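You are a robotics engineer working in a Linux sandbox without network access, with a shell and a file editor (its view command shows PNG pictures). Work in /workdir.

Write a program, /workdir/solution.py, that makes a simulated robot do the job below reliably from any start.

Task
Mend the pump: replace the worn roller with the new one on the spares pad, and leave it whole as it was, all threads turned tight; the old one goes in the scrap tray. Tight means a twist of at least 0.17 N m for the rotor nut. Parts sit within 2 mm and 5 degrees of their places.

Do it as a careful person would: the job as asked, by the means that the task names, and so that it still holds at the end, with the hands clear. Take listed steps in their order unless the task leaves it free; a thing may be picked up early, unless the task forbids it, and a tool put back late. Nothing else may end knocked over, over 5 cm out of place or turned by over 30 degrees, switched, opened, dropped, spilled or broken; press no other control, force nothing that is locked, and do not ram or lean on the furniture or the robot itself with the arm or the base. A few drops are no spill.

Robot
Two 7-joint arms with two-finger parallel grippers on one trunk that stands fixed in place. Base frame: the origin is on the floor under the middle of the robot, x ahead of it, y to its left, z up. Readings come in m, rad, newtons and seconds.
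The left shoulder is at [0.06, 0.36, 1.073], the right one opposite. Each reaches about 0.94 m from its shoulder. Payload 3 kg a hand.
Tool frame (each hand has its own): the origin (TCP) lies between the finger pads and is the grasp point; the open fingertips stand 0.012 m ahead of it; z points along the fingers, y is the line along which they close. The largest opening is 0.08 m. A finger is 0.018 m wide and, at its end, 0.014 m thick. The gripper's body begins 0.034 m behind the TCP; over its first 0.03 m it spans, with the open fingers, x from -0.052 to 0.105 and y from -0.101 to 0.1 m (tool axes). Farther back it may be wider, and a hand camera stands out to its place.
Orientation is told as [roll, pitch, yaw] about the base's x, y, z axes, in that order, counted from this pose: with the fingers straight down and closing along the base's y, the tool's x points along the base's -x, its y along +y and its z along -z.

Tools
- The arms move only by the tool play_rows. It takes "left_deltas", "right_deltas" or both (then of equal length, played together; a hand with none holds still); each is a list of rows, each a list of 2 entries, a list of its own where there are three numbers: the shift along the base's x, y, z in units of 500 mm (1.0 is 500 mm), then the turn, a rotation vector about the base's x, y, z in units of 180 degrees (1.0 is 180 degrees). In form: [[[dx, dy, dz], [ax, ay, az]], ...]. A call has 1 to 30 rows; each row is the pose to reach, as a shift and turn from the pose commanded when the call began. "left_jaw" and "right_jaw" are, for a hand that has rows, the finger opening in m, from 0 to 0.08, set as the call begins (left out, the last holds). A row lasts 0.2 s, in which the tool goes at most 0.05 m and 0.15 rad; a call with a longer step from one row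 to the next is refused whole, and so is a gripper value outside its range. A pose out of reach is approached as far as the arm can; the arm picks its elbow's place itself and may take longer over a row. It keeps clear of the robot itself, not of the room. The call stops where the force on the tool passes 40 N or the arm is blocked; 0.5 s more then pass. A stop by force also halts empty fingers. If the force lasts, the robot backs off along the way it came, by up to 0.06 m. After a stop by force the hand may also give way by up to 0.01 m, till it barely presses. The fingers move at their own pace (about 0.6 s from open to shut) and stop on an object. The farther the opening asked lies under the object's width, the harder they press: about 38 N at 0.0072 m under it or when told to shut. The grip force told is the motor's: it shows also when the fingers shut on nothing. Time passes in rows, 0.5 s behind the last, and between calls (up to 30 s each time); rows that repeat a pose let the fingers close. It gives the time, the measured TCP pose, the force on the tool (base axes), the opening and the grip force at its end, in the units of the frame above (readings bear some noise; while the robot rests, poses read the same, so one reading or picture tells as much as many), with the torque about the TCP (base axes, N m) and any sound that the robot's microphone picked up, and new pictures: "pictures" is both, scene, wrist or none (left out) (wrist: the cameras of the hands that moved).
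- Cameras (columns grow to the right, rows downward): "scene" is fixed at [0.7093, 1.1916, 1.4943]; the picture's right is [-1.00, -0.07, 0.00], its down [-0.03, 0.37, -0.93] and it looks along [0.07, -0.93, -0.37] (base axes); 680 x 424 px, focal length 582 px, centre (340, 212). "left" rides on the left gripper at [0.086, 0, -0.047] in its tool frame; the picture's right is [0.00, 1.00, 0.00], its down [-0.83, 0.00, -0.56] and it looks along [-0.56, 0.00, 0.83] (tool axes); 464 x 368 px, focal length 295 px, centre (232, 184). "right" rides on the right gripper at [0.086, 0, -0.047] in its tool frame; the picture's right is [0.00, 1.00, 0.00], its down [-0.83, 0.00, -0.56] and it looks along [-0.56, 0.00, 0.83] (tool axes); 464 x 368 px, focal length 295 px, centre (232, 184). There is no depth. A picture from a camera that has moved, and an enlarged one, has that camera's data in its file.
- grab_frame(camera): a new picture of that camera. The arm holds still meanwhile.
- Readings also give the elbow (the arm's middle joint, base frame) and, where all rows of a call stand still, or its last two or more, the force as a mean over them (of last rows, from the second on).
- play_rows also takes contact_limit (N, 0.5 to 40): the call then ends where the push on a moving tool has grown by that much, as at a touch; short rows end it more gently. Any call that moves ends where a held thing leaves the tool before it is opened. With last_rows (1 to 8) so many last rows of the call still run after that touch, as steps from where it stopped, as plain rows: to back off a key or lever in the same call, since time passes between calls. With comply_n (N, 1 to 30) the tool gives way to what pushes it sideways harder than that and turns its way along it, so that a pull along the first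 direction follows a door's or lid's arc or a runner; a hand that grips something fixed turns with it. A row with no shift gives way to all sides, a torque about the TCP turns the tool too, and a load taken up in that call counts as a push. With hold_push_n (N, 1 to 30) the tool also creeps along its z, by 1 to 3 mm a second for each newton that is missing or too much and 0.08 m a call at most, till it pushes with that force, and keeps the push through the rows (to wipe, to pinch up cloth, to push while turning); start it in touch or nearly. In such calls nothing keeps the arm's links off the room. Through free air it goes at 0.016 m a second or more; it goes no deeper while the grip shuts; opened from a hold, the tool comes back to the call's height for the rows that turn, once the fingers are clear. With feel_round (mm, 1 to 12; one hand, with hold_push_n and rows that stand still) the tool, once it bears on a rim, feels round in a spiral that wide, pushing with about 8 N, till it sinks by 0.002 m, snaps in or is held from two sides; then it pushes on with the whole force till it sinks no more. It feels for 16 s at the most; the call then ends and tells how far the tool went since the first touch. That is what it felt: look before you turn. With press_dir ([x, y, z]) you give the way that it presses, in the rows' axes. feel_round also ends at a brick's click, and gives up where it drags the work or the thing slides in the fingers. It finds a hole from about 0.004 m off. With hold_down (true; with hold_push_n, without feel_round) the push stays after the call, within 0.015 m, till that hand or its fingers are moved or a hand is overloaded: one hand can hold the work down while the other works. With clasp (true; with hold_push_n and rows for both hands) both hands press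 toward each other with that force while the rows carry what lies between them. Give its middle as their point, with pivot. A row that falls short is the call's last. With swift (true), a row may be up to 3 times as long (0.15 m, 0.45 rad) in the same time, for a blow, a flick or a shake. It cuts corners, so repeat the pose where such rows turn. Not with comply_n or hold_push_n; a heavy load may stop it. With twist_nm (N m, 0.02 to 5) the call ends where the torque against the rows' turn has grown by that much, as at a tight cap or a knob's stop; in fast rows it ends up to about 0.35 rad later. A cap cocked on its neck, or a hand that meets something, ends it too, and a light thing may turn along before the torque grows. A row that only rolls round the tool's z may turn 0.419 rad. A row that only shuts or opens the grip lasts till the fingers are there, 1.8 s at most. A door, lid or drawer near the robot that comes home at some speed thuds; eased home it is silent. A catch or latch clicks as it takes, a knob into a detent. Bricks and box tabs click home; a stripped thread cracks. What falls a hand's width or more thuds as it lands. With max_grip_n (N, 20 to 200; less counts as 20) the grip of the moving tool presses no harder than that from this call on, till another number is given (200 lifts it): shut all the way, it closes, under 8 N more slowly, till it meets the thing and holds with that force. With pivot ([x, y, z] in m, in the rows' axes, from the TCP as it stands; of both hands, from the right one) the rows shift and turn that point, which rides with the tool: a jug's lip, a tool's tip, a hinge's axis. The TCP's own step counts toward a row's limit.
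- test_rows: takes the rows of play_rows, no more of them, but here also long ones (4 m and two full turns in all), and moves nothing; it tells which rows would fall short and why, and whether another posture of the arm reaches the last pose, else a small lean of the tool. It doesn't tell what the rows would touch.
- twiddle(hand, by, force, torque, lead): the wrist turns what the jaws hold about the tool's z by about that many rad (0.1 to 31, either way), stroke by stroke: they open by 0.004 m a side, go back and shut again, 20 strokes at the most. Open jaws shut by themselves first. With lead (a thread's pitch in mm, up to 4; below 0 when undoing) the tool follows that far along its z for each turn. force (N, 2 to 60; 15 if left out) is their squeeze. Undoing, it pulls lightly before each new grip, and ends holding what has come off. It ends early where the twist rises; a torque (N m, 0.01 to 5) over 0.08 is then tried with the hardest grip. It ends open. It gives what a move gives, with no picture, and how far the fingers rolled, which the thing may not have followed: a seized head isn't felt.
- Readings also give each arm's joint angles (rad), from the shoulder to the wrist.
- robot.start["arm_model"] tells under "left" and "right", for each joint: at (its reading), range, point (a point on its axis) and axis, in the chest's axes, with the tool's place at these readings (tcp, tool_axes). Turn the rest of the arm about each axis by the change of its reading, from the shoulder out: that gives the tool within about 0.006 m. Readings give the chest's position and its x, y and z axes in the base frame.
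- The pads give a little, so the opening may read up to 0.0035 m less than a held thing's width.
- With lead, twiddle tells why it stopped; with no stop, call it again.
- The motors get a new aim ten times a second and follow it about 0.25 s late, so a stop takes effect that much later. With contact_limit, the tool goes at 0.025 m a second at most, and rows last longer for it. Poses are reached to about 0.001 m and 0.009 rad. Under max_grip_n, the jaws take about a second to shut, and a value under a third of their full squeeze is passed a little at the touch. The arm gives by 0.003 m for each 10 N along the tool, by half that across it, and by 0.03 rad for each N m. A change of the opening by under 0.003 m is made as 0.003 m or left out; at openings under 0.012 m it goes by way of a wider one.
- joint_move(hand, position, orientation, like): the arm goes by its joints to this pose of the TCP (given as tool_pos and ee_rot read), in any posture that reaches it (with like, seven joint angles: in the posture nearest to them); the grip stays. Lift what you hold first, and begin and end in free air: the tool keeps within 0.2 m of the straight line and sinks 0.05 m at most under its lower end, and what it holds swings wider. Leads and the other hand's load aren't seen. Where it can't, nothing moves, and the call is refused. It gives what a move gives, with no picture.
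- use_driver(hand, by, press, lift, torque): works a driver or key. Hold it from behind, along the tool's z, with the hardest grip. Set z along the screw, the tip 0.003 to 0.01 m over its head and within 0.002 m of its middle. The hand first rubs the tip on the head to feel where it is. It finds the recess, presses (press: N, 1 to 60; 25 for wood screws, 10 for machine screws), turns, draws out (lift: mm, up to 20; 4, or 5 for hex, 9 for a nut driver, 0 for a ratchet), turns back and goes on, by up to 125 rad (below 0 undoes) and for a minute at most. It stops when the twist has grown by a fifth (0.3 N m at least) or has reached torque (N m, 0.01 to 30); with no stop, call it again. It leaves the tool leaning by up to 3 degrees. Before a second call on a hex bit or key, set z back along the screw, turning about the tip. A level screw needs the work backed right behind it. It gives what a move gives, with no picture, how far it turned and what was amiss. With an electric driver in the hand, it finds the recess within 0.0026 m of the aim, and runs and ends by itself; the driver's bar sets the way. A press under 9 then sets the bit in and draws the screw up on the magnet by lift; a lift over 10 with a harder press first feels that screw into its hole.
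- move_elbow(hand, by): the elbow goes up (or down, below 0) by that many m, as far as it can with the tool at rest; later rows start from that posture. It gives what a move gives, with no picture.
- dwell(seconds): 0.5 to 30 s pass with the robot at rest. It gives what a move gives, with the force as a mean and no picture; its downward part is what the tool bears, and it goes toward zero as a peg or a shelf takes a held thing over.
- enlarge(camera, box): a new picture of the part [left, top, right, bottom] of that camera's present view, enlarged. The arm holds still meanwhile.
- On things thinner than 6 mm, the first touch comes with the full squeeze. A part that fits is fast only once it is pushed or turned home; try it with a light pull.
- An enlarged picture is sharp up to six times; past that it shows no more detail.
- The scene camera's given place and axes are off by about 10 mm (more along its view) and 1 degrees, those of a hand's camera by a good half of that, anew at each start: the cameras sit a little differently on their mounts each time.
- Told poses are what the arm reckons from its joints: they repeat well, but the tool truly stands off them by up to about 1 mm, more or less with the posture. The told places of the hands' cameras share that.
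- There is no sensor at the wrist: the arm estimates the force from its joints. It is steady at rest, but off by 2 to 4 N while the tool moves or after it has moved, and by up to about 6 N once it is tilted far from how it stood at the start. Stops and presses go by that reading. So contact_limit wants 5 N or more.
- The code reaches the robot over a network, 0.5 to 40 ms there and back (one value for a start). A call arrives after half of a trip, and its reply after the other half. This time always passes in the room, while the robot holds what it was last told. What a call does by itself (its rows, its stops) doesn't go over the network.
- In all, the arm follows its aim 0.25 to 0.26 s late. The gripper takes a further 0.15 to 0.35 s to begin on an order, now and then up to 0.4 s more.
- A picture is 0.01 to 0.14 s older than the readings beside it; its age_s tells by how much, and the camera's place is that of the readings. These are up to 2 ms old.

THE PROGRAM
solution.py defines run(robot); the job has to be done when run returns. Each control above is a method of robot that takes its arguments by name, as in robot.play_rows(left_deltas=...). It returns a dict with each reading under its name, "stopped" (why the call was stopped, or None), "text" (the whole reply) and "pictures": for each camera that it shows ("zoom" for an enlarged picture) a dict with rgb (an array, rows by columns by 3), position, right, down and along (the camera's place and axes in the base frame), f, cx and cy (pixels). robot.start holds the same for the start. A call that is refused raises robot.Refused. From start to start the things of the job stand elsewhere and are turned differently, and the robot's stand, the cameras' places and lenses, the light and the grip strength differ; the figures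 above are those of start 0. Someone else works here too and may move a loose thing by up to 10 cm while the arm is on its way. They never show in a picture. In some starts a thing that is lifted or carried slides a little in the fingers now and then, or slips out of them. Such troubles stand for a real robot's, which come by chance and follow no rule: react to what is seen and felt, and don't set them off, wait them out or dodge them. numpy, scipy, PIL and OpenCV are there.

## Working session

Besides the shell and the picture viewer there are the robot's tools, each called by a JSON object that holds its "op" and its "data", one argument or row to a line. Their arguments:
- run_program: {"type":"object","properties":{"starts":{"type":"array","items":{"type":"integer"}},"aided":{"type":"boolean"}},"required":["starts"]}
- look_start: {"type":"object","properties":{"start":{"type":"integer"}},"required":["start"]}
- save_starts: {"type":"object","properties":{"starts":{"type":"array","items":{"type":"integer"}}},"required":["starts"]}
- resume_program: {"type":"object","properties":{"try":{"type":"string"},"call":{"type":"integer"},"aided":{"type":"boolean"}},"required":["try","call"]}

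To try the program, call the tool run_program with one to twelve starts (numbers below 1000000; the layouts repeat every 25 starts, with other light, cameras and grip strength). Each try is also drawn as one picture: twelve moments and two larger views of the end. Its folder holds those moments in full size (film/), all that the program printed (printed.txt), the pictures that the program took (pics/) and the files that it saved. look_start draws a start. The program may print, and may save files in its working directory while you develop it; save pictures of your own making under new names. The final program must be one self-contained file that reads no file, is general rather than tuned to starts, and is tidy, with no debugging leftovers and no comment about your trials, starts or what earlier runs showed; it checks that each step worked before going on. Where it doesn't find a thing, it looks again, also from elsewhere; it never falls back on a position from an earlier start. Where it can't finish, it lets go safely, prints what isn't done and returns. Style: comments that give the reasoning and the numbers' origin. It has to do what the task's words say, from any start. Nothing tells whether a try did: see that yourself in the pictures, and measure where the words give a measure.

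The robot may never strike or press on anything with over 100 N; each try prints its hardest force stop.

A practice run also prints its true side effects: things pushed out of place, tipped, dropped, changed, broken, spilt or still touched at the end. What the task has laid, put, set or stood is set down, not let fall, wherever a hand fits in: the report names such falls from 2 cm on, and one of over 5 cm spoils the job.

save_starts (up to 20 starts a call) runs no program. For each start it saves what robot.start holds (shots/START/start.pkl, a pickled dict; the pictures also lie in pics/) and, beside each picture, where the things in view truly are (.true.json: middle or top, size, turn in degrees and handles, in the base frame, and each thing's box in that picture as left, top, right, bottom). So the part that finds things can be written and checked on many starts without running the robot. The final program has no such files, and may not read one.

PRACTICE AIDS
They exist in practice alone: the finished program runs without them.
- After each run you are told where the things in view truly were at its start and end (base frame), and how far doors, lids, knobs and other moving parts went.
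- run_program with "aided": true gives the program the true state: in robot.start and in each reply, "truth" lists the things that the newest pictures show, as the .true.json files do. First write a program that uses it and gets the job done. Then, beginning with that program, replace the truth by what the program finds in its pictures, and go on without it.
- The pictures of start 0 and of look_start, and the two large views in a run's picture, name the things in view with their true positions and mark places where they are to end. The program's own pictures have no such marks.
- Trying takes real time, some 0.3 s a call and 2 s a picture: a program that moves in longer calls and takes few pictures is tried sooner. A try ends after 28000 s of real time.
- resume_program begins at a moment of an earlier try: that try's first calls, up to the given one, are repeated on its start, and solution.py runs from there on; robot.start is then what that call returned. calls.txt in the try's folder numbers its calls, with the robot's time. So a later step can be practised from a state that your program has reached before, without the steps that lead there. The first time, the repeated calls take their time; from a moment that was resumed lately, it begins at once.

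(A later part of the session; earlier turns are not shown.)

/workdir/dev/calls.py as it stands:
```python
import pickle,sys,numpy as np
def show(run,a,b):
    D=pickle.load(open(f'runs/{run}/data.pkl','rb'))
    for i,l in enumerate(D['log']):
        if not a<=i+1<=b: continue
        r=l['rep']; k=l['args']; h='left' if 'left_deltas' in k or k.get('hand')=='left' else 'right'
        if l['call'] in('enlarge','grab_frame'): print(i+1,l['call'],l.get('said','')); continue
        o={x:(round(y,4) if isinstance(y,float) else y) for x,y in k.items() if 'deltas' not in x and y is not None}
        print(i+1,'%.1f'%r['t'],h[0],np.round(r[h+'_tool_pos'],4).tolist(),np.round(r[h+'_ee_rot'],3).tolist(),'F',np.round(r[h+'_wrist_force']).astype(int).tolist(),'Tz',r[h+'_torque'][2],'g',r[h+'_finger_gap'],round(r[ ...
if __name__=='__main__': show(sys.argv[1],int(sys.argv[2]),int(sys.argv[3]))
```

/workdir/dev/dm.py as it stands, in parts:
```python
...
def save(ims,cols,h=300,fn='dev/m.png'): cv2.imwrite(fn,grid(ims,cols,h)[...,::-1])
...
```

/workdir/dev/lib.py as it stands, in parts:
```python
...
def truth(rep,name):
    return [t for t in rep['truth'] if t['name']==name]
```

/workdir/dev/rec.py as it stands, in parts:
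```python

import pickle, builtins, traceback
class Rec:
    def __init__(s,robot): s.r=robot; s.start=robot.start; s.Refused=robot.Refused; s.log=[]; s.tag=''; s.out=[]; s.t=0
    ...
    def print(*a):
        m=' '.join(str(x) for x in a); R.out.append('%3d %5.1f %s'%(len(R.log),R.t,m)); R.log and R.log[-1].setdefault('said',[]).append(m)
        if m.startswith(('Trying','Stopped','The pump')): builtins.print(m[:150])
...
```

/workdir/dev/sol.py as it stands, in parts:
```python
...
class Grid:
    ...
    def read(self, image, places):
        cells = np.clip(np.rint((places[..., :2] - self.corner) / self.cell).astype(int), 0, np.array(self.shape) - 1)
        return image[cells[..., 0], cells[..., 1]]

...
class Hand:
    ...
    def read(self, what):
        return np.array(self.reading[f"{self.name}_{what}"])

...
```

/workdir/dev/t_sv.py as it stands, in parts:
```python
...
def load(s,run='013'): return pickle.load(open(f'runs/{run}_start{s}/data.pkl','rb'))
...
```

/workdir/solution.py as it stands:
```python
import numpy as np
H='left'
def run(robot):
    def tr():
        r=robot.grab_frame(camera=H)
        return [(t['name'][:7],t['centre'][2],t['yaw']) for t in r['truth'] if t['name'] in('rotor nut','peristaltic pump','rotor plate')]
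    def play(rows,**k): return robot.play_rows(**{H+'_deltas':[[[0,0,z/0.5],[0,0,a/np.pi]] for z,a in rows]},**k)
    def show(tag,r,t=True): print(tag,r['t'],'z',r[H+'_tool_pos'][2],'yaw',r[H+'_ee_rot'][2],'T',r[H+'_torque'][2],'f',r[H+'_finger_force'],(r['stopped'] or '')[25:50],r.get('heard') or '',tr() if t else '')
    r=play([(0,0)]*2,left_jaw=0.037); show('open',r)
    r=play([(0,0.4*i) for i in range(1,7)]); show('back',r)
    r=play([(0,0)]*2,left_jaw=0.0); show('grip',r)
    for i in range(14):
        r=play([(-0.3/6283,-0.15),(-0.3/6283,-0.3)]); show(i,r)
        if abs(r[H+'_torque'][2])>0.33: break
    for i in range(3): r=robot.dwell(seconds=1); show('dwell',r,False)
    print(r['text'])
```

```bash
cd /workdir; cat runs/017_start141/printed.txt | head -6 | cut -c1-170; grep -l twiddle runs/0{0,1}*/solution.py | head; for r in 005 006 007; do echo == $r; grep -n -i "twist\|rolled\|torque" runs/${r}_start3/printed.txt | cut -c1-260 | head -14; done
```

```text
open 468.3 z 0.9923 yaw -1.277 T 0.06 f 0.0   [('rotor p', 0.97, -90.0), ('rotor n', 0.985, 4.0), ('perista', 0.93, -90.0)]
back 470.2 z 0.992 yaw 1.131 T 0.07 f 0.1   [('rotor p', 0.97, -90.0), ('rotor n', 0.985, 4.0), ('perista', 0.93, -90.0)]
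grip 471.5 z 0.992 yaw 1.119 T 0.05 f 35.0   [('rotor p', 0.97, -90.0), ('rotor n', 0.985, 4.0), ('perista', 0.93, -90.0)]
0 472.5 z 0.992 yaw 0.824 T 0.01 f 34.9   [('rotor p', 0.97, -90.0), ('rotor n', 0.985, -13.0), ('perista', 0.93, -90.0)]
1 473.5 z 0.9919 yaw 0.522 T 0.07 f 34.8   [('rotor p', 0.97, -90.0), ('rotor n', 0.985, -30.0), ('perista', 0.93, -90.0)]
2 474.4 z 0.9919 yaw 0.223 T 0.05 f 35.3   [('rotor p', 0.97, -90.0), ('rotor n', 0.985, -47.0), ('perista', 0.93, -90.0)]
runs/004_start3/solution.py
runs/007_start3/solution.py
runs/011_start28/solution.py
runs/014_start100/solution.py
runs/014_start101/solution.py
runs/014_start123/solution.py
runs/016_start125/solution.py
runs/016_start127/solution.py
runs/016_start129/solution.py
runs/016_start133/solution.py
== 005
1:    ['t: 15.8', 'left_tool_pos: [0.6728, 0.4297, 1.0068]', 'left_ee_rot: [-0.002, 0.0, 0.0]', 'left_wrist_force: [0.3, 0.2, -0.8]', 'left_torque: [-0.01, -0.06, -0.15]', 'left_finger_gap: 0.0', 'left_finger_force: 27.7', 'heard: thud', 'stopped in row 4 (lef
3:    ['t: 16.8', 'left_tool_pos: [0.6727, 0.4296, 0.9698]', 'left_ee_rot: [-0.002, 0.0, 0.0]', 'left_wrist_force: [0.0, -1.1, -1.6]', 'left_torque: [0.12, 0.02, -0.16]', 'left_finger_gap: 0.0', 'left_finger_force: 28.3', 'heard: thud, thud, thud'] None
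5:    ['t: 17.7', 'left_tool_pos: [0.6729, 0.43, 0.9667]', 'left_ee_rot: [-0.002, 0.0, 0.0]', 'left_wrist_force: [0.4, -1.4, -1.1]', 'left_torque: [0.2, -0.04, -0.04]', 'left_finger_gap: 0.0', 'left_finger_force: 28.6'] None
7:    ['t: 18.6', 'left_tool_pos: [0.6728, 0.4296, 0.9647]', 'left_ee_rot: [-0.002, 0.0, 0.0]', 'left_wrist_force: [0.6, -0.9, -1.4]', 'left_torque: [0.12, -0.04, -0.12]', 'left_finger_gap: 0.0', 'left_finger_force: 27.6'] None
9:    ['t: 19.6', 'left_tool_pos: [0.6728, 0.4298, 0.963]', 'left_ee_rot: [-0.002, 0.0, 0.0]', 'left_wrist_force: [0.5, -0.6, -0.9]', 'left_torque: [0.01, -0.21, -0.19]', 'left_finger_gap: 0.0', 'left_finger_force: 27.8'] None
11:    ['t: 20.5', 'left_tool_pos: [0.6729, 0.4297, 0.9611]', 'left_ee_rot: [-0.002, 0.0, 0.0]', 'left_wrist_force: [0.9, -0.4, -0.6]', 'left_torque: [0.04, -0.16, -0.02]', 'left_finger_gap: 0.0', 'left_finger_force: 27.9'] None
13:    ['t: 21.4', 'left_tool_pos: [0.6731, 0.4298, 0.9591]', 'left_ee_rot: [-0.002, 0.0, 0.0]', 'left_wrist_force: [1.0, -0.2, -1.0]', 'left_torque: [0.07, -0.2, 0.06]', 'left_finger_gap: 0.0', 'left_finger_force: 27.7'] None
15:    ['t: 22.4', 'left_tool_pos: [0.6729, 0.4296, 0.957]', 'left_ee_rot: [-0.002, 0.0, 0.0]', 'left_wrist_force: [0.8, -0.3, -1.3]', 'left_torque: [0.06, -0.17, 0.2]', 'left_finger_gap: 0.0', 'left_finger_force: 28.3'] None
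17:    ['t: 23.3', 'left_tool_pos: [0.6729, 0.4294, 0.9549]', 'left_ee_rot: [-0.002, 0.0, 0.0]', 'left_wrist_force: [0.8, -0.9, -1.4]', 'left_torque: [0.07, -0.17, 0.14]', 'left_finger_gap: 0.0', 'left_finger_force: 27.7'] None
== 006
1:    ['t: 14.5', 'left_tool_pos: [0.673, 0.4306, 1.1096]', 'left_ee_rot: [-0.002, 0.0, 0.0]', 'left_wrist_force: [1.2, -0.3, -4.0]', 'left_torque: [-0.18, -0.15, 0.03]', 'left_finger_gap: 0.0276', 'left_finger_force: 35.7'] None
3:    ['t: 15.2', 'left_tool_pos: [0.6729, 0.4301, 1.0813]', 'left_ee_rot: [-0.002, -0.002, 0.0]', 'left_wrist_force: [0.4, -0.6, -2.4]', 'left_torque: [-0.07, -0.06, -0.07]', 'left_finger_gap: 0.0276', 'left_finger_force: 36.3'] None
6:    ['t: 16.2', 'left_tool_pos: [0.6733, 0.4305, 1.0504]', 'left_ee_rot: [-0.002, 0.0, 0.0]', 'left_wrist_force: [0.2, -0.5, -1.1]', 'left_torque: [0.26, -0.23, -0.05]', 'left_finger_gap: 0.0', 'left_finger_force: 28.6', 'heard: thud', 'stopped in row 2 (lef
8:    ['t: 17.1', 'left_tool_pos: [0.6729, 0.43, 1.0203]', 'left_ee_rot: [-0.002, 0.0, 0.0]', 'left_wrist_force: [1.0, -0.1, -2.4]', 'left_torque: [-0.13, 0.17, 0.05]', 'left_finger_gap: 0.0', 'left_finger_force: 27.6'] None
10:    ['t: 18.0', 'left_tool_pos: [0.6729, 0.4303, 0.9897]', 'left_ee_rot: [-0.002, 0.0, 0.0]', 'left_wrist_force: [0.6, 0.6, -0.5]', 'left_torque: [-0.15, 0.04, 0.17]', 'left_finger_gap: 0.0', 'left_finger_force: 27.8'] None
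12:    ['t: 18.8', 'left_tool_pos: [0.6733, 0.4301, 0.9856]', 'left_ee_rot: [-0.002, -0.004, 0.0]', 'left_wrist_force: [-4.8, 0.0, 18.1]', 'left_torque: [-0.18, 0.34, 0.26]', 'left_finger_gap: 0.0', 'left_finger_force: 28.2'] None
== 007
1:    ['t: 122.0', 'left_tool_pos: [0.703, 0.12, 1.0039]', 'left_ee_rot: [0.002, 0.002, 1.409]', 'left_wrist_force: [0.2, 0.3, -0.4]', 'left_mean force: [0.2, 0.09, -0.5]', 'left_torque: [-0.07, 0.03, -0.16]', 'left_finger_gap: 0.038', 'left_finger_force: 0.1'
4:    ['t: 197.8', 'left_tool_pos: [0.7029, 0.1197, 1.0053]', 'left_ee_rot: [-0.001, -0.002, 1.412]', 'left_wrist_force: [0.1, -0.1, -1.5]', 'left_mean force: [0.07, 0.0, -1.59]', 'left_torque: [0.01, -0.22, -0.26]', 'left_finger_gap: 0.038', 'left_finger_forc
7:    ['t: 215.5', 'left_tool_pos: [0.7026, 0.1194, 1.0107]', 'left_ee_rot: [0.003, -0.002, 1.411]', 'left_wrist_force: [-0.2, 0.4, -2.0]', 'left_torque: [-0.03, -0.04, -0.23]', 'left_finger_gap: 0.024', 'left_finger_force: 17.5', 'fingers rolled: -3.142', 'st
```

```bash
cd /workdir; cat > solution.py <<'E'
import numpy as np
H='left'
def run(robot):
    def tr():
        r=robot.grab_frame(camera=H)
        return [t['yaw'] for n in ('rotor nut','peristaltic pump') for t in r['truth'] if t['name']==n]
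    def play(rows,**k): return robot.play_rows(**{H+'_deltas':[[[0,0,z/0.5],[0,0,a/np.pi]] for z,a in rows]},**k)
    def show(tag,r,t=True): print(tag,'z',r[H+'_tool_pos'][2],'yaw',r[H+'_ee_rot'][2],'T',r[H+'_torque'][2],'f',r[H+'_finger_force'],(r['stopped'] or '')[10:42],r.get('heard') or '',tr() if t else '')
    r=play([(0,0)]*2,left_jaw=0.037)
    r=play([(-0.0001*i,0.4*i) for i in range(1,11)])
    r=play([(0,0)]*2,left_jaw=0.0); show('grip',r)
    r=play([(-0.00005*i,-0.35*i) for i in range(1,9)]); show('run',r)
    for tw in (0.08,0.12,0.16,0.2,0.24,0.28,0.32,0.36,0.42):
        r=play([(0,-0.03*i) for i in range(1,25)],twist_nm=tw); show(tw,r)
        play([(0,0)]*2,left_jaw=0.037)
        dz=0.9912-r[H+'_tool_pos'][2]
        r=play([(dz,0.2),(dz,0.3)]); r=play([(0,0)]*2,left_jaw=0.0)
E
```

```text
(no output)
```

{"op": "resume_program", "data": {
  "try": "016_start141",
  "call": 308,
  "aided": true
}}

```text
start 141: the program ran to its end; ended at 538 s after 51 calls; force stops 0; side effects: pp nut is still touched; picture: runs/018_start141/film.png
truly, at the start (base frame, m): roller middle [0.717, 0.044, 0.947], turned -90.0 degrees; roller middle [0.717, -0.004, 0.947], turned -90.0 degrees; roller middle [0.825, 0.15, 0.884], turned 96.0 degrees; rotor plate middle [0.696, 0.02, 0.969], turned -90.0 degrees; rotor nut middle [0.703, 0.02, 0.984], turned -90.0 degrees; pump guard middle [0.703, 0.02, 0.972], turned -90.0 degrees; worn roller middle [0.675, 0.02, 0.947], turned -90.0 degrees; scrap top [0.668, -0.18, 0.874], turned -90.0 degrees; spares pad middle [0.658, 0.2, 0.871], turned -90.0 degrees; scrap tray middle [0.668, -0.18, 0.882], turned -90.0 degrees; peristaltic pump middle [0.695, 0.02, 0.93], turned -90.0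 degrees
truly, at the end (base frame, m): roller middle [0.717, 0.044, 0.947], turned -90.0 degrees; roller middle [0.675, 0.02, 0.947], turned 111.0 degrees; rotor plate middle [0.696, 0.02, 0.969], turned -90.0 degrees; rotor nut middle [0.703, 0.02, 0.984], turned 157.0 degrees; worn roller middle [0.671, -0.178, 0.888], turned -91.0 degrees; scrap top [0.668, -0.18, 0.874], turned -90.0 degrees; peristaltic pump middle [0.695, 0.02, 0.93], turned -90.0 degrees; scrap tray middle [0.668, -0.18, 0.882], turned -90.0 degrees; leaflet middle [0.967, 0.02, 1.003], turned -92.0 degrees
grip z 0.9916 yaw 2.087 T -0.05 f 34.8   [5.0, -90.0]
run z 0.9912 yaw -0.71 T 0.11 f 34.9   [-155.0, -90.0]
0.08 z 0.9912 yaw -1.047 T 0.13 f 34.9  row 12 (left hand): the torque   [-174.0, -90.0]
0.12 z 0.9911 yaw -1.122 T -0.06 f 35.2  row 14 (left hand): the torque   [164.0, -90.0]
0.16 z 0.9912 yaw -0.826 T -0.06 f 35.3  row 2 (left hand): the torque g  [164.0, -90.0]
0.2 z 0.9913 yaw -0.543 T -0.08 f 35.3  row 2 (left hand): the torque g  [164.0, -90.0]
0.24 z 0.9912 yaw -0.253 T -0.2 f 34.9  row 3 (left hand): the torque g  [164.0, -90.0]
0.28 z 0.9911 yaw -0.007 T -0.11 f 34.4  row 4 (left hand): the torque g  [165.0, -90.0]
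0.32 z 0.9906 yaw -0.04 T -0.06 f 35.2  row 12 (left hand): the torque   [164.0, -90.0]
0.36 z 0.9917 yaw -0.173 T -0.06 f 34.8  row 16 (left hand): the torque   [158.0, -90.0]
0.42 z 0.9917 yaw -0.587 T 0.08 f 35.1   [157.0, -90.0]
```

```bash
cd /workdir; cat > dev/ins.py <<'E'
import pickle,sys,glob,numpy as np
NM={'new roller':'roller','rotor plate':'rotor plate','rotor nut':'rotor nut','guard':'pump guard'}
for run in sys.argv[1:]:
    L=pickle.load(open(f'{run}/data.pkl','rb'))['log']
    for i,l in enumerate(L):
        for m in l.get('said',[]):
            if m.startswith('L '):
                name=m[2:].rsplit(' ',1)[0]
                j=max(k for k in range(i) if L[k]['call']=='enlarge'); z=L[j]['rep']; h=L[j]['args']['camera']
                tcp=np.array(L[j-1]['rep'][h+'_tool_pos']); T=z['truth']
                t=min([t for t in T if t['name']==NM[name]] or [dict(centre=[0,0,0],tilt=0,yaw=0,foot_top_z=[0,0])],key=lambda t:np.linalg.norm(np.array(t['centre'])-tcp))
                r=l['rep']
                print(run[-3:],i+1,name[-6:],m.rsplit(' ',1)[1].rjust(5),h[0],'tcp',tcp,'yaw %.2f'%L[j-1]['rep'][h+'_ee_rot'][2],'true',t['centre'][:2],'top %.4f'%(t['foot_top_z'][1]-tcp[2]),'y',t['yaw'],'t',t['tilt'],'F',np.round(r[h+'_wrist_force']).astype(int))
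E
python3 dev/ins.py runs/016_* | sed 's/  */ /g'
```

```text
125 182 roller 18.7 l tcp [0.7755 0.1209 0.9994] yaw -0.01 true [0.776, 0.12] top 0.0006 y 85.0 t 1 F [1 2 1]
125 207 roller -0.5 l tcp [0.7754 0.1205 1.0004] yaw 0.00 true [0.775, 0.12] top 0.0006 y 84.0 t 1 F [0 1 2]
125 246 plate 0.2 l tcp [0.8028 0.1209 1.0152] yaw 0.01 true [0.797, 0.12] top -0.0032 y -90.0 t 0 F [ 0 -1 -1]
125 276 or nut 2.5 l tcp [0.803 0.1206 1.0103] yaw 1.55 true [0.802, 0.121] top -0.0033 y -167.0 t 0 F [0 2 2]
127 181 roller 0.4 l tcp [0.7757 0.1197 1.0003] yaw -0.01 true [0.776, 0.12] top -0.0003 y -41.0 t 0 F [ 0 -1 1]
127 209 plate 13.6 l tcp [0.8032 0.12 1.0153] yaw 0.01 true [0.798, 0.12] top -0.0033 y -89.0 t 1 F [-6 1 2]
127 244 plate 27.0 l tcp [0.8032 0.1206 1.0158] yaw 0.01 true [0.798, 0.121] top -0.0038 y -90.0 t 0 F [-1 1 0]
127 270 plate 5.4 l tcp [0.803 0.1199 1.015 ] yaw 0.00 true [0.797, 0.121] top -0.0040 y -94.0 t 1 F [0 0 1]
127 332 or nut 1.5 l tcp [0.8033 0.1195 1.0101] yaw 1.56 true [0.804, 0.119] top -0.0021 y 116.0 t 1 F [ 1 2 -1]
127 406 guard 1.5 l tcp [0.8026 0.1197 1.0532] yaw 0.01 true [0.802, 0.12] top 0.0058 y -89.0 t 0 F [1 1 0]
129 180 roller 0.1 r tcp [ 0.7263 -0.0296 0.9988] yaw 0.00 true [0.724, -0.029] top 0.0012 y 15.0 t 1 F [ 2 -3 -2]
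129 209 plate 1.0 r tcp [ 0.7535 -0.0298 1.0132] yaw -0.00 true [0.746, -0.03] top -0.0032 y -90.0 t 0 F [ 0 -2 -2]
129 239 or nut 0.2 r tcp [ 0.7542 -0.0296 1.0089] yaw -2.37 true [0.755, -0.029] top 0.0011 y 136.0 t 0 F [-1 -1 -1]
136 218 roller 0.1 r tcp [ 0.7252 -0.0308 0.999 ] yaw 0.01 true [0, 0] top -0.9990 y 0 t 0 F [ 1 -1 5]
136 247 plate 6.9 r tcp [ 0.7529 -0.0315 1.0143] yaw -0.00 true [0, 0] top -1.0143 y 0 t 0 F [-1 0 1]
136 309 plate 24.0 r tcp [ 0.7546 -0.0306 1.0138] yaw 0.07 true [0, 0] top -1.0138 y 0 t 0 F [4 0 0]
138 199 roller 0.3 l tcp [ 0.674 -0.0799 0.9986] yaw 0.00 true [0.673, -0.08] top 0.0004 y 151.0 t 1 F [5 0 1]
138 230 plate 27.2 r tcp [ 0.7028 -0.0797 1.0138] yaw 0.00 true [0.697, -0.079] top -0.0028 y -90.0 t 0 F [1 1 0]
139 203 roller 0.2 l tcp [0.6742 0.1199 0.9979] yaw 0.00 true [0.675, 0.12] top 0.0011 y -77.0 t 1 F [-3 -1 3]
139 233 plate 3.4 l tcp [0.7022 0.1191 1.0137] yaw 0.52 true [0.697, 0.12] top -0.0017 y -90.0 t 1 F [-1 0 2]
139 264 or nut 1.1 l tcp [0.7026 0.1203 1.0086] yaw 1.49 true [0.703, 0.121] top -0.0006 y 162.0 t 0 F [0 2 1]
139 339 guard 1.3 l tcp [0.7023 0.1199 1.052 ] yaw -0.01 true [0.703, 0.12] top 0.0080 y -91.0 t 0 F [1 1 1]
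141 191 roller 0.9 l tcp [0.6746 0.0198 0.9992] yaw -0.00 true [0.675, 0.02] top -0.0002 y 111.0 t 0 F [-2 0 2]
141 236 plate 5.1 l tcp [0.7034 0.0215 1.0145] yaw 0.00 true [0.697, 0.022] top -0.0075 y -90.0 t 1 F [-5 -4 1]
141 265 or nut 0.1 l tcp [0.7029 0.0198 1.0099] yaw 1.33 true [0.703, 0.021] top 0.0001 y -178.0 t 0 F [-2 -4 5]
144 192 roller -0.2 r tcp [0.7252 0.0207 1.0001] yaw 0.01 true [0.725, 0.02] top 0.0009 y -172.0 t 0 F [ 1 -1 6]
144 222 plate 0.7 l tcp [0.7525 0.0214 1.014 ] yaw 0.02 true [0.746, 0.021] top -0.0030 y -89.0 t 0 F [-2 1 6]
144 252 or nut 0.4 l tcp [0.753 0.0207 1.009 ] yaw 1.38 true [0.753, 0.021] top 0.0000 y -178.0 t 0 F [-2 0 -1]
147 183 roller 7.2 l tcp [0.7748 0.1194 0.9997] yaw -0.01 true [0.774, 0.119] top 0.0013 y 32.0 t 0 F [ 1 -2 1]
147 208 roller 31.7 l tcp [0.7755 0.1198 0.9989] yaw 0.00 true [0.776, 0.12] top 0.0011 y 34.0 t 1 F [ 0 -1 1]
147 234 roller -0.2 l tcp [0.7749 0.1203 0.9989] yaw -0.00 true [0.775, 0.12] top 0.0011 y 40.0 t 0 F [ 0 -1 3]
147 264 plate 1.0 l tcp [0.8035 0.1198 1.0138] yaw -0.01 true [0.798, 0.12] top -0.0038 y -90.0 t 0 F [1 0 2]
147 295 or nut 0.1 l tcp [0.8028 0.1205 1.0084] yaw 1.56 true [0.803, 0.12] top 0.0006 y 179.0 t 0 F [0 0 2]
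```

```bash
cd /workdir; cat > dev/inh.py <<'E'
import pickle,sys,glob,numpy as np
sys.path.insert(0,'dev'); import dm
ims=[]
for run,calls in (('016_start127',(181,209,270,332,406)),('016_start141',(191,236,265)),('016_start139',(233,339))):
    L=pickle.load(open(f'runs/{run}/data.pkl','rb'))['log']
    for i in calls:
        j=max(k for k in range(i) if L[k]['call']=='enlarge'); ims.append(L[j]['rep']['pictures']['zoom']['rgb'])
print(ims[0].shape); dm.save(ims,4,300)
E
python3 dev/inh.py
```

```text
(368, 464, 3)
```

View /workdir/dev/m.png

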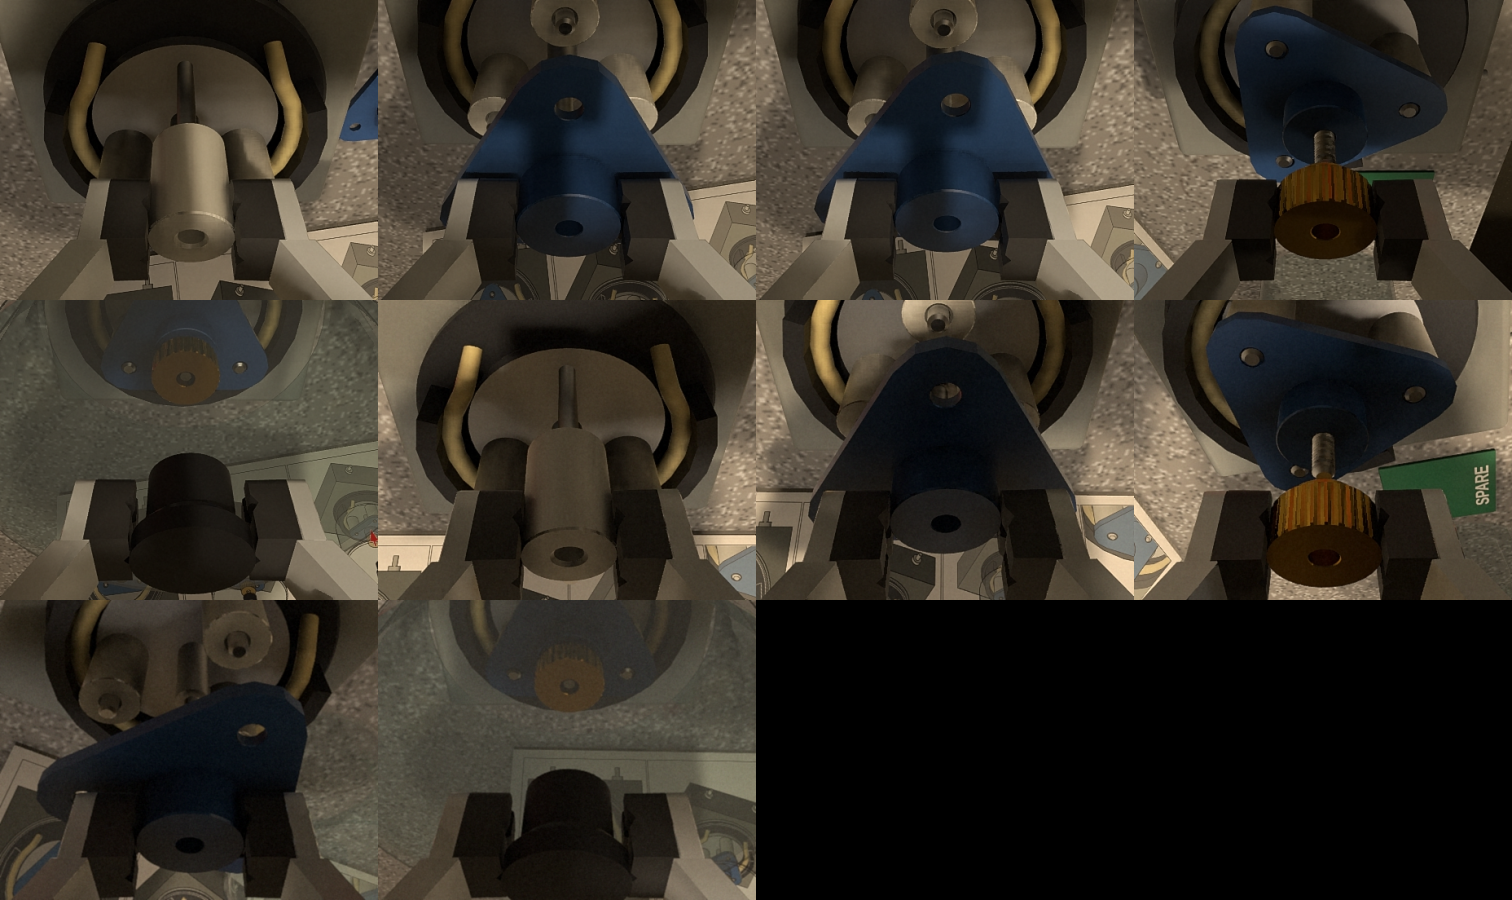

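```bash
cd /workdir; f(){ sed 's/  */ /g' runs/016_start$1/log.txt | awk -v a=$2 -v b=$3 '$1>=a && $1<=b' | cut -c1-100; }; echo 133; f 133 160 200; python3 dev/calls.py 016_start133 176 184 | cut -c1-150; echo 138; f 138 215 300;  python3 dev/calls.py 016_start138 230 256 | cut -c1-130
```

```text
133
168 263.7 M rotor [ 0.7027 -0.0791 0.9334] -0.000 q0.69
171 269.6 M rotor [ 0.7042 -0.0803 0.9334] 0.004 q0.65
171 269.6 true [-0.72 0.61 0. ]
173 272.2 M new roller [0.8992 0.2078 0.8704] 0.000 q0.29
181 279.8 M new roller [ 0.7169 -0.0556 0.934 ] 0.000 q0.75
184 282.7 M new roller [ 0.7173 -0.0555 0.934 ] 0.000 q0.65
186 286.0 Trying again: the fingers met something over the new roller.
189 288.2 M rotor [ 0.7033 -0.0798 0.9334] 0.003 q0.60
191 289.4 M new roller [ 0.7169 -0.0554 0.934 ] 0.000 q0.74
194 291.5 M new roller [ 0.717 -0.0554 0.934 ] 0.000 q0.62
196 295.0 Trying again: the fingers met something over the new roller.
199 297.1 M rotor [ 0.7032 -0.0797 0.9334] 0.004 q0.79
176 275.5 l [0.6233, 0.2079, 1.1413] [0.0, 0.003, 0.001] F [-1, -2, 1] Tz 0.15 g 0.0801 0 []  
177 grab_frame 
178 276.4 l [0.623, 0.2688, 1.14] [0.0, 0.005, -0.005] F [-1, -2, 1] Tz 0.04 g 0.0801 0 []  
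179 grab_frame 
180 279.8 l [0.7137, -0.0549, 1.023] [0.0, 0.0, -0.002] F [-2, -3, 0] Tz -0.12 g 0.0801 0 []  
181 enlarge ['M new roller [ 0.7169 -0.0556  0.934 ] 0.000 q0.75']
182 281.4 l [0.7173, -0.0566, 1.0202] [0.001, 0.002, 0.007] F [-2, -1, 1] Tz 0.02 g 0.0801 0 []  
183 282.7 l [0.7165, -0.0554, 0.9975] [0.004, -0.005, 0.007] F [-2, -3, 0] Tz -0.06 g 0.0333 0 [0.033]  
184 enlarge ['M new roller [ 0.7173 -0.0555  0.934 ] 0.000 q0.65']
138
216 329.8 M rotor plate [ 0.7707 -0.2428 0.8702] 0.384 q0.46
230 345.8 L rotor plate 27.2
230 345.8 Trying again: the rotor plate stopped 27 mm short of its seat.
238 358.8 M rotor [ 0.7031 -0.0798 0.9332] 0.001 q0.54
240 360.6 M rotor plate [ 0.7739 -0.2412 0.8702] 0.387 q0.76
243 363.2 M rotor plate [ 0.7793 -0.2457 0.8702] 0.386 q0.35
243 363.2 Trying again: the rotor plate is no longer where it was.
246 366.3 M rotor [ 0.7032 -0.08 0.9332] 0.010 q0.62
248 368.0 M rotor plate [ 0.7696 -0.2413 0.8702] 0.230 q0.22
256 374.2 M rotor plate [ 0.7822 -0.341 0.8681] 0.401 q0.62
259 377.3 M rotor plate [ 0.7823 -0.3398 0.8681] 0.400 q0.67
261 379.3 Trying again: stopped in row 1 (right hand): the force on the tool passed its limit at 46 
264 382.4 M rotor [ 0.7034 -0.0799 0.9332] 0.001 q0.58
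266 384.6 M rotor plate [ 0.7822 -0.3403 0.8681] 0.400 q0.58
269 386.9 M rotor plate [ 0.7824 -0.3405 0.8681] 0.399 q0.70
270 388.1 Trying again: stopped in row 1 (right hand): the force on the tool passed its limit at 57 
273 391.1 M rotor [ 0.702 -0.0791 0.9332] -0.003 q0.46
275 393.3 M rotor plate [ 0.7821 -0.3402 0.8681] 0.399 q0.62
277 395.4 Trying again: stopped in row 3 (right hand): the force on the tool passed its limit at 40 
277 395.4 Stopped: stopped in row 3 (right hand): the force on the tool passed its limit at 40 N (th
230 345.8 r [0.7026, -0.0799, 1.0074] [0.005, 0.002, 0.0] F [1, 1, 0] Tz 0.08 g 0.0253 20 [7] nd): the force on the tool changed b
231 346.5 r [0.7023, -0.0799, 1.023] [-0.007, 0.005, 0.002] F [2, 0, -1] Tz 0.06 g 0.0253 20 []  
232 349.0 r [0.7718, -0.2418, 1.0229] [0.004, -0.007, 0.395] F [0, 1, -2] Tz -0.01 g 0.0253 20 []  
233 350.7 r [0.7721, -0.2416, 0.9052] [0.002, -0.002, 0.394] F [1, 1, 0] Tz -0.08 g 0.0253 20 []  
234 354.3 r [0.7731, -0.2415, 0.8893] [0.0, 0.009, 0.395] F [0, 1, 0] Tz 0.04 g 0.0253 20 [7] and): the force on the tool changed 
235 355.6 r [0.7725, -0.2421, 0.8891] [0.0, 0.007, 0.395] F [0, 1, -1] Tz -0.07 g 0.0382 0 [0.038]  
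236 356.9 r [0.772, -0.2422, 1.0203] [-0.007, 0.0, 0.394] F [1, 0, -1] Tz 0.03 g 0.0382 0 []  
237 358.8 r [0.7029, -0.0794, 1.023] [0.002, -0.003, -0.012] F [0, 1, -1] Tz 0.03 g 0.08 0 [0.08]  
238 enlarge ['M rotor [ 0.7031 -0.0798  0.9332] 0.001 q0.54']
239 360.6 r [0.7716, -0.2415, 1.0213] [0.007, -0.002, 0.396] F [1, 1, 0] Tz -0.1 g 0.08 0 [0.08]  
240 enlarge ['M rotor plate [ 0.7739 -0.2412  0.8702] 0.387 q0.76']
241 361.6 r [0.7742, -0.2414, 1.0214] [-0.007, 0.006, 0.393] F [0, 1, -1] Tz -0.06 g 0.08 0 []  
242 363.2 r [0.7741, -0.2415, 0.9205] [0.005, -0.002, 0.393] F [0, 1, -2] Tz 0.07 g 0.0382 0 [0.038]  
243 enlarge ['M rotor plate [ 0.7793 -0.2457  0.8702] 0.386 q0.35', 'Trying again: the rotor plate is no longer where it was.']
244 364.7 r [0.7739, -0.2418, 1.0214] [-0.004, -0.003, 0.393] F [1, 1, -1] Tz -0.05 g 0.0382 0 []  
245 366.3 r [0.7036, -0.0797, 1.0229] [-0.002, 0.002, -0.005] F [2, 1, -1] Tz -0.04 g 0.08 0 [0.08]  
246 enlarge ['M rotor [ 0.7032 -0.08    0.9332] 0.010 q0.62']
247 368.0 r [0.7737, -0.2405, 1.0208] [0.007, -0.003, 0.4] F [1, 2, -1] Tz 0.02 g 0.08 0 [0.08]  
248 enlarge ['M rotor plate [ 0.7696 -0.2413  0.8702] 0.230 q0.22']
249 370.0 r [0.6227, -0.302, 1.1391] [-0.005, -0.002, -0.005] F [1, 1, 0] Tz -0.08 g 0.08 0 []  
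250 grab_frame 
251 370.9 r [0.623, -0.241, 1.1412] [-0.002, 0.003, 0.0] F [0, 0, -1] Tz 0.02 g 0.08 0 []  
252 grab_frame 
253 371.9 r [0.6234, -0.1802, 1.1405] [-0.002, 0.003, 0.0] F [2, 0, 0] Tz -0.12 g 0.08 0 []  
254 grab_frame 
255 374.2 r [0.7803, -0.3414, 1.02] [0.004, 0.002, 0.004] F [1, 2, -1] Tz 0.09 g 0.08 0 []  
256 enlarge ['M rotor plate [ 0.7822 -0.341   0.8681] 0.401 q0.62']
```

```bash
cd /workdir; python3 dev/calls.py 016_start138 257 278 | grep -v enlarge | cut -c1-110; f(){ sed 's/  */ /g' runs/016_start$1/log.txt | awk -v a=$2 -v b=$3 '$1>=a && $1<=b' | cut -c1-100; }; echo 139; f 139 300 345; echo 149; f 149 130 160 | head -8; echo 136; f 136 100 312 | grep -v "M rotor \[" | head -40
```

```text
257 375.7 r [0.7824, -0.3402, 1.0218] [0.003, 0.0, 0.391] F [1, 0, -1] Tz 0.01 g 0.08 0 []  
258 377.3 r [0.782, -0.3413, 0.9187] [-0.003, -0.005, 0.391] F [2, 0, -1] Tz 0.08 g 0.0378 0 [0.038]  
260 378.4 r [0.7844, -0.34, 0.9156] [-0.038, -0.007, 0.386] F [-3, 2, 21] Tz -0.11 g 0.0378 0 []  
261 379.3 r [0.7865, -0.3404, 0.9158] [-0.047, -0.009, 0.387] F [0, 1, -1] Tz -0.06 g 0.0378 0 [] nd): the for
262 380.5 r [0.7858, -0.3393, 1.0202] [0.019, 0.002, 0.391] F [0, 1, 0] Tz 0.0 g 0.0378 0 []  
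263 382.4 r [0.7038, -0.0805, 1.0223] [-0.002, -0.004, 0.005] F [1, 0, 0] Tz 0.04 g 0.0798 0 [0.08]  
265 384.6 r [0.7818, -0.3396, 1.0205] [0.004, 0.0, 0.01] F [0, 1, -1] Tz 0.03 g 0.0798 0 [0.08]  
267 385.6 r [0.7822, -0.3407, 1.0222] [0.0, -0.002, 0.0] F [0, 1, -2] Tz -0.22 g 0.0798 0 []  
268 386.9 r [0.7853, -0.3422, 0.9342] [-0.056, -0.009, -0.003] F [1, -2, 25] Tz 0.31 g 0.0378 0 [0.038]  
270 388.1 r [0.7869, -0.3402, 0.9323] [-0.091, -0.01, 0.0] F [2, 4, 1] Tz 0.04 g 0.0384 0 [] nd): the force on
271 389.2 r [0.7873, -0.3427, 1.0221] [0.039, -0.007, 0.0] F [1, 0, -2] Tz 0.01 g 0.0384 0 []  
272 391.1 r [0.7029, -0.0797, 1.0214] [-0.002, 0.002, -0.004] F [2, 0, -1] Tz 0.05 g 0.08 0 [0.08]  
274 393.3 r [0.7823, -0.3404, 1.0214] [0.004, 0.004, -0.002] F [0, 2, -1] Tz 0.15 g 0.08 0 [0.08]  
276 394.3 r [0.7822, -0.3402, 1.0214] [0.002, 0.002, -0.002] F [0, 1, -1] Tz 0.1 g 0.08 0 []  
277 395.4 r [0.7819, -0.3403, 0.9628] [-0.009, -0.005, 0.002] F [2, 0, -1] Tz 0.06 g 0.0465 4 [0.038] nd): the
278 396.5 r [0.7817, -0.3406, 1.0601] [0.009, 0.002, 0.002] F [0, 1, -2] Tz 0.07 g 0.0628 0 []  
139
311 479.1 T 
312 507.8 T the twist at the wrist rose to the torque asked for
317 515.4 G rotor nut 0.9917 None
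321 519.6 M rotor plate [0.7021 0.1202 0.9608] -0.003 q0.40
323 521.6 M guard [0.7954 0.2645 0.8698] -0.010 q0.91
326 523.8 M guard [0.7955 0.2646 0.8698] -0.010 q0.75
339 544.3 L guard 1.3
149
150 244.9 M rotor [0.6998 0.0192 0.9327] 0.016 q0.67
153 251.0 M rotor [0.7042 0.0208 0.9327] 0.005 q0.29
136
111 186.5 pull 2.0 -0.7
116 194.3 Trying again: the rotor nut slipped out of the fingers.
119 197.6 M rotor nut [ 0.8377 -0.2279 0.8701] 0.000 q0.29
127 205.8 M rotor nut [ 0.8489 -0.2292 0.8604] 0.000 q0.50
130 208.5 M rotor nut [ 0.8476 -0.2321 0.8604] 0.000 q0.38
134 213.9 Trying again: the fingers met something over the rotor nut.
137 216.4 M rotor nut [ 0.8499 -0.231 0.8604] 0.000 q0.29
145 223.7 M rotor nut [ 0.8052 -0.2663 0.8675] 0.000 q0.54
149 231.3 M rotor nut [ 0.8035 -0.267 0.8675] 0.000 q0.57
162 255.6 M rotor plate [ 0.7532 -0.0302 0.9611] 0.004 q0.65
165 257.9 M rotor plate [ 0.7528 -0.0305 0.9611] 0.002 q0.56
187 286.4 M worn roller [ 0.7249 -0.0306 0.9331] 0.000 q0.62
202 307.4 M new roller [0.6959 0.0778 0.8701] 0.000 q0.88
205 310.3 M new roller [0.696 0.0783 0.8701] 0.000 q0.67
218 329.4 L new roller 0.1
225 341.2 G new roller 0.9612 None
231 347.8 M rotor plate [ 0.8185 -0.1563 0.8701] 1.845 q0.69
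234 350.0 M rotor plate [ 0.818 -0.1563 0.8701] 1.845 q0.47
247 369.0 L rotor plate 6.9
254 380.3 G rotor plate 0.9827 None
255 381.1 Trying again: the rotor plate stands 5.6 mm off its seat.
258 383.0 M rotor plate [ 0.7548 -0.0305 0.9611] 0.108 q0.30
266 390.7 M rotor plate [ 0.7529 -0.0303 0.9655] 0.110 q0.56
269 393.3 M rotor plate [ 0.7549 -0.03 0.9611] 0.113 q0.20
269 393.3 Trying again: the rotor plate is no longer where it was.
272 395.6 M rotor plate [ 0.7553 -0.0305 0.9611] 0.098 q0.25
280 402.5 M rotor plate [ 0.7532 -0.0303 0.9654] 0.116 q0.62
283 405.9 M rotor plate [ 0.7549 -0.0298 0.9611] 0.113 q0.24
283 405.9 Trying again: the rotor plate is no longer where it was.
286 408.2 M rotor plate [ 0.755 -0.0299 0.9611] 0.120 q0.38
289 410.6 M rotor plate [ 0.7553 -0.0295 0.9611] 0.104 q0.27
289 410.6 Trying again: the rotor plate is no longer where it was.
292 412.9 M rotor plate [ 0.7545 -0.0307 0.9611] 0.094 q0.38
295 415.1 M rotor plate [ 0.7553 -0.0296 0.9611] 0.113 q0.40
309 429.1 L rotor plate 24.0
309 429.1 Trying again: the rotor plate stopped 24 mm short of its seat.
309 429.1 Stopped: the rotor plate stopped 24 mm short of its seat. Not done: refit the rotor plate;
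```

View /workdir/runs/016_start138/film/11_400s.png

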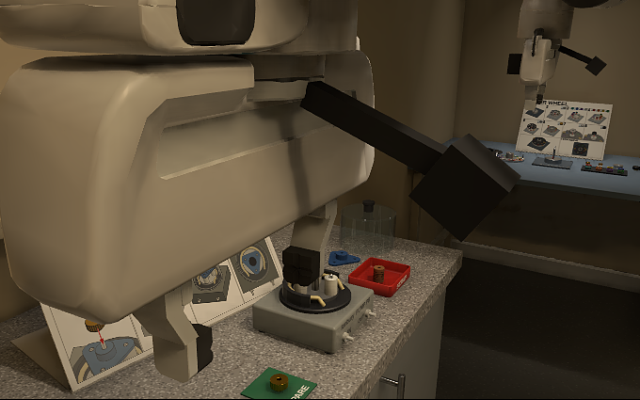

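```bash
cd /workdir; cat > dev/slips.py <<'E'
import pickle,sys,numpy as np
NM={'new roller':'roller','worn roller':'worn roller','rotor plate':'rotor plate','rotor nut':'rotor nut','guard':'pump guard'}
for run in sys.argv[1:]:
    L=pickle.load(open(f'{run}/data.pkl','rb'))['log']
    for i,l in enumerate(L):
        for m in l.get('said',[]):
            if 'slipped out' in m and m.startswith('Trying'):
                name=m.split('the ',1)[1].split(' slipped')[0]; h='left' if 'left_deltas' in l['args'] else 'right'
                g=max(k for k in range(i) if L[k]['call']=='play_rows' and L[k]['args'].get(h+'_jaw') is not None)
                p=[x['rep'] for x in L[:i] if x['call']=='play_rows'][-1]
                print(run[-3:],name,'gripped',g+1,L[g]['rep']['t'],L[g]['rep'][h+'_tool_pos'],'| from',p[h+'_tool_pos'],p['t'],'| lost',i+1,l['rep']['t'],l['rep'][h+'_tool_pos'],l['rep'].get('heard'))
                for x in L[i:i+25]:
                    t=[t for t in x['rep'].get('truth') or [] if t['name']==NM[name] and t['centre'][2]<0.94]
                    if t: print('      ->',t[0]['centre'],'tilt',t[0]['tilt']); break
E
python3 dev/slips.py runs/014_start100 runs/016_*; python3 dev/calls.py 016_start139 40 60 | grep -v "^.. enlarge $" | cut -c1-125;  python3 dev/calls.py 016_start127 302 309 | cut -c1-125
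```

```text
100 guard gripped 52 77.8 [0.8027, 0.1202, 1.0178] | from [0.7612, 0.4651, 1.1024] 84.0 | lost 57 85.3 [0.7623, 0.4643, 1.0321] thud
      -> [0.756, 0.465, 0.922] tilt 0
127 rotor nut gripped 307 443.5 [0.6937, -0.0406, 0.885] | from [0.6937, -0.0406, 0.885] 443.5 | lost 308 444.8 [0.6934, -0.0405, 0.9638] None
      -> [0.696, -0.026, 0.877] tilt 1
136 rotor nut gripped 109 182.2 [0.7528, -0.0303, 0.9973] | from [0.7528, -0.0301, 1.0175] 188.9 | lost 116 194.3 [0.809, -0.2097, 1.0183] thud
      -> [0.812, -0.213, 0.882] tilt 40
139 guard gripped 46 70.9 [0.7027, 0.1197, 1.0166] | from [0.7026, 0.1203, 1.0506] 71.8 | lost 48 72.8 [0.702, 0.1202, 1.1027] None
141 rotor plate gripped 212 322.5 [0.845, 0.2988, 0.8895] | from [0.845, 0.2988, 0.8895] 322.5 | lost 213 324.0 [0.8445, 0.2982, 0.9667] None
      -> [0.838, 0.301, 0.878] tilt 0
40 enlarge ['M guard [0.7031 0.1197 0.9198] 0.000 q0.91', 'true [-0.49  0.05  0.  ]']
41 63.7 l [0.7021, 0.1203, 1.0793] [0.004, 0.002, -0.002] F [0, 1, 0] Tz -0.04 g 0.08 0 []  
42 64.9 l [0.7024, 0.1192, 1.0585] [-0.007, 0.002, -0.002] F [0, 1, 0] Tz 0.0 g 0.04 0 [0.04]  
43 enlarge ['M guard [0.7025 0.1199 0.9198] 0.000 q0.87']
44 65.8 l [0.7029, 0.12, 1.0399] [0.0, -0.005, -0.002] F [0, 1, 1] Tz 0.02 g 0.04 0 []  
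45 69.5 l [0.7026, 0.1198, 1.0165] [0.005, 0.004, -0.002] F [0, 1, 1] Tz 0.01 g 0.04 0 [10]  
46 70.9 l [0.7027, 0.1197, 1.0166] [0.005, 0.002, -0.002] F [0, 1, 1] Tz 0.02 g 0.0278 25 [0.023]  
47 71.8 l [0.7026, 0.1203, 1.0506] [-0.004, 0.005, -0.002] F [1, 1, -3] Tz -0.04 g 0.0278 25 []  pop
48 72.8 l [0.702, 0.1202, 1.1027] [-0.002, -0.007, -0.002] F [0, 1, -2] Tz 0.0 g 0.0209 0 [] d): the held thing left the tool
49 74.2 l [0.7021, 0.1202, 1.1023] [0.0, -0.007, -0.002] F [0, 1, -2] Tz 0.0 g 0.0397 0 [0.04]  
50 75.1 l [0.7023, 0.1203, 1.0298] [0.0, -0.003, -0.002] F [0, 2, 0] Tz 0.0 g 0.0798 0 [0.08]  
51 enlarge ['M guard [0.7114 0.1193 0.8698] 0.000 q0.38']
52 76.0 l [0.7111, 0.1189, 1.0279] [0.0, -0.003, -0.002] F [0, 3, 0] Tz 0.02 g 0.0798 0 []  
53 77.3 l [0.7121, 0.1202, 1.0141] [0.0, 0.004, 0.005] F [-2, 3, 9] Tz 0.08 g 0.0397 0 [0.04]  snap
54 enlarge ['M guard [0.711  0.1196 0.8698] 0.000 q0.48']
55 78.4 l [0.7131, 0.1201, 1.0142] [0.0, -0.012, 0.005] F [-3, 2, 4] Tz 0.13 g 0.0397 0 [] d): the force on the tool passed i
56 79.9 l [0.7131, 0.1202, 1.0215] [-0.002, 0.0, 0.005] F [-1, 2, -2] Tz -0.07 g 0.0397 0 []  
57 81.1 l [0.7107, 0.1196, 1.0285] [-0.002, 0.0, -0.003] F [1, 2, -1] Tz -0.05 g 0.0798 0 [0.08]  
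58 enlarge ['M guard [0.7276 0.1141 0.8698] 0.000 q0.25']
59 82.6 l [0.6225, 0.06, 1.1392] [0.005, -0.007, -0.002] F [0, 1, 0] Tz 0.03 g 0.0798 0 []  
60 grab_frame 
302 enlarge ['M rotor nut [ 0.6935 -0.0408  0.871 ] -1.558 q0.83']
303 438.3 l [0.6931, -0.0411, 0.9013] [0.005, -0.003, 0.524] F [1, -2, 1] Tz 0.11 g 0.0366 0 []  
304 439.0 l [0.6929, -0.0411, 0.9007] [0.005, -0.003, 0.524] F [1, -1, 1] Tz 0.12 g 0.0366 0 []  
305 439.7 l [0.6941, -0.0404, 0.901] [-0.007, 0.0, 0.524] F [-1, -2, 0] Tz 0.14 g 0.0366 0 []  
306 442.4 l [0.6937, -0.0406, 0.8851] [0.0, 0.003, 0.517] F [1, -1, 0] Tz 0.13 g 0.0366 0 [10]  
307 443.5 l [0.6937, -0.0406, 0.885] [0.0, 0.003, 0.517] F [1, -1, 0] Tz 0.14 g 0.0238 20 [0.02]  
308 444.8 l [0.6934, -0.0405, 0.9638] [-0.003, 0.002, 0.517] F [0, 1, -1] Tz 0.03 g 0.0205 0 [] d): the held thing left the t
309 445.7 l [0.6934, -0.0405, 0.9636] [-0.003, 0.002, 0.517] F [0, 0, -2] Tz 0.09 g 0.0373 0 [0.037]  
```

```bash
cd /workdir; cat > dev/harvest.py <<'E'
"""Replay runs with their own program; keep every measurement's inputs with the truth."""
import sys,pickle,types,copy,numpy as np,os
def harvest(run):
    src=open(f'runs/{run}/solution.py').read().split('\nimport pickle, builtins')[0]
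    m=types.ModuleType('m'); sys.modules['m']=m; exec(src,m.__dict__); m.print=lambda *a:None
    D=pickle.load(open(f'runs/{run}/data.pkl','rb')); out=[]; st=dict(i=0); J=[]
    class R:
        start=D['start']; tag=''
        class Refused(Exception): pass
        def __getattr__(s,n):
            def call(**k):
                l=D['log'][st['i']]; st['i']+=1; assert l['call']==n,(st['i'],n); 
                if n=='enlarge':
                    j=J[0]; h=j.hand
                    out.append(dict(run=run,call=st['i'],pic=l['rep']['pictures']['zoom'],truth=l['rep'].get('truth'),mount=h.camera.mount.copy(),white=h.camera.white,
                        tcp=h.tcp,att=h.attitude,gap=float(h.read('finger_gap')),held=h.holding and h.holding.name,twist=getattr(j,'twist',0),bench=j.bench,fitted=[p.name for p in j.fitted]))
                return l['rep']
            return call
    init=m.Job.__init__
    def i2(s,r): init(s,r); J.append(s)
    m.Job.__init__=i2
    me=m.Job.measure
    def m2(s,part,doubt=0.012,loose=False):
        g=np.r_[part.place,0,0,part.yaw]; ok=me(s,part,doubt,loose); out[-1].update(name=part.name,guess=g,doubt=doubt,loose=loose,ok=ok); return ok
    m.Job.measure=m2
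    try: m.run(R())
    except Exception as e: print(run,'ended',repr(e)[:80])
    pickle.dump(out,open(f'dev/hv/{run}.pkl','wb')); print(run,len(out),st['i'],len(D['log']))
os.makedirs('dev/hv',exist_ok=True)
for r in sys.argv[1:]: harvest(r)
E
R=$(ls runs | grep -E '^01[46]_'); time (echo $R | xargs -n 4 -P 2 env OMP_NUM_THREADS=1 python3 dev/harvest.py)
```

```text
014_start100 14 160 160
014_start101 35 335 335
014_start123 34 319 319
016_start125 44 362 362
016_start127 54 416 416
016_start129 29 293 293
016_start133 31 231 231
016_start135 30 210 210
016_start144 30 280 280
016_start147 39 342 342
016_start149 ended ValueError('not enough values to unpack (expected at least 2, got 0)')
016_start149 13 159 159
016_start136 43 312 312
016_start138 37 279 279
016_start139 39 349 349
016_start141 33 318 318
real	1m37.588s
user	2m51.210s
sys	0m5.698s
```

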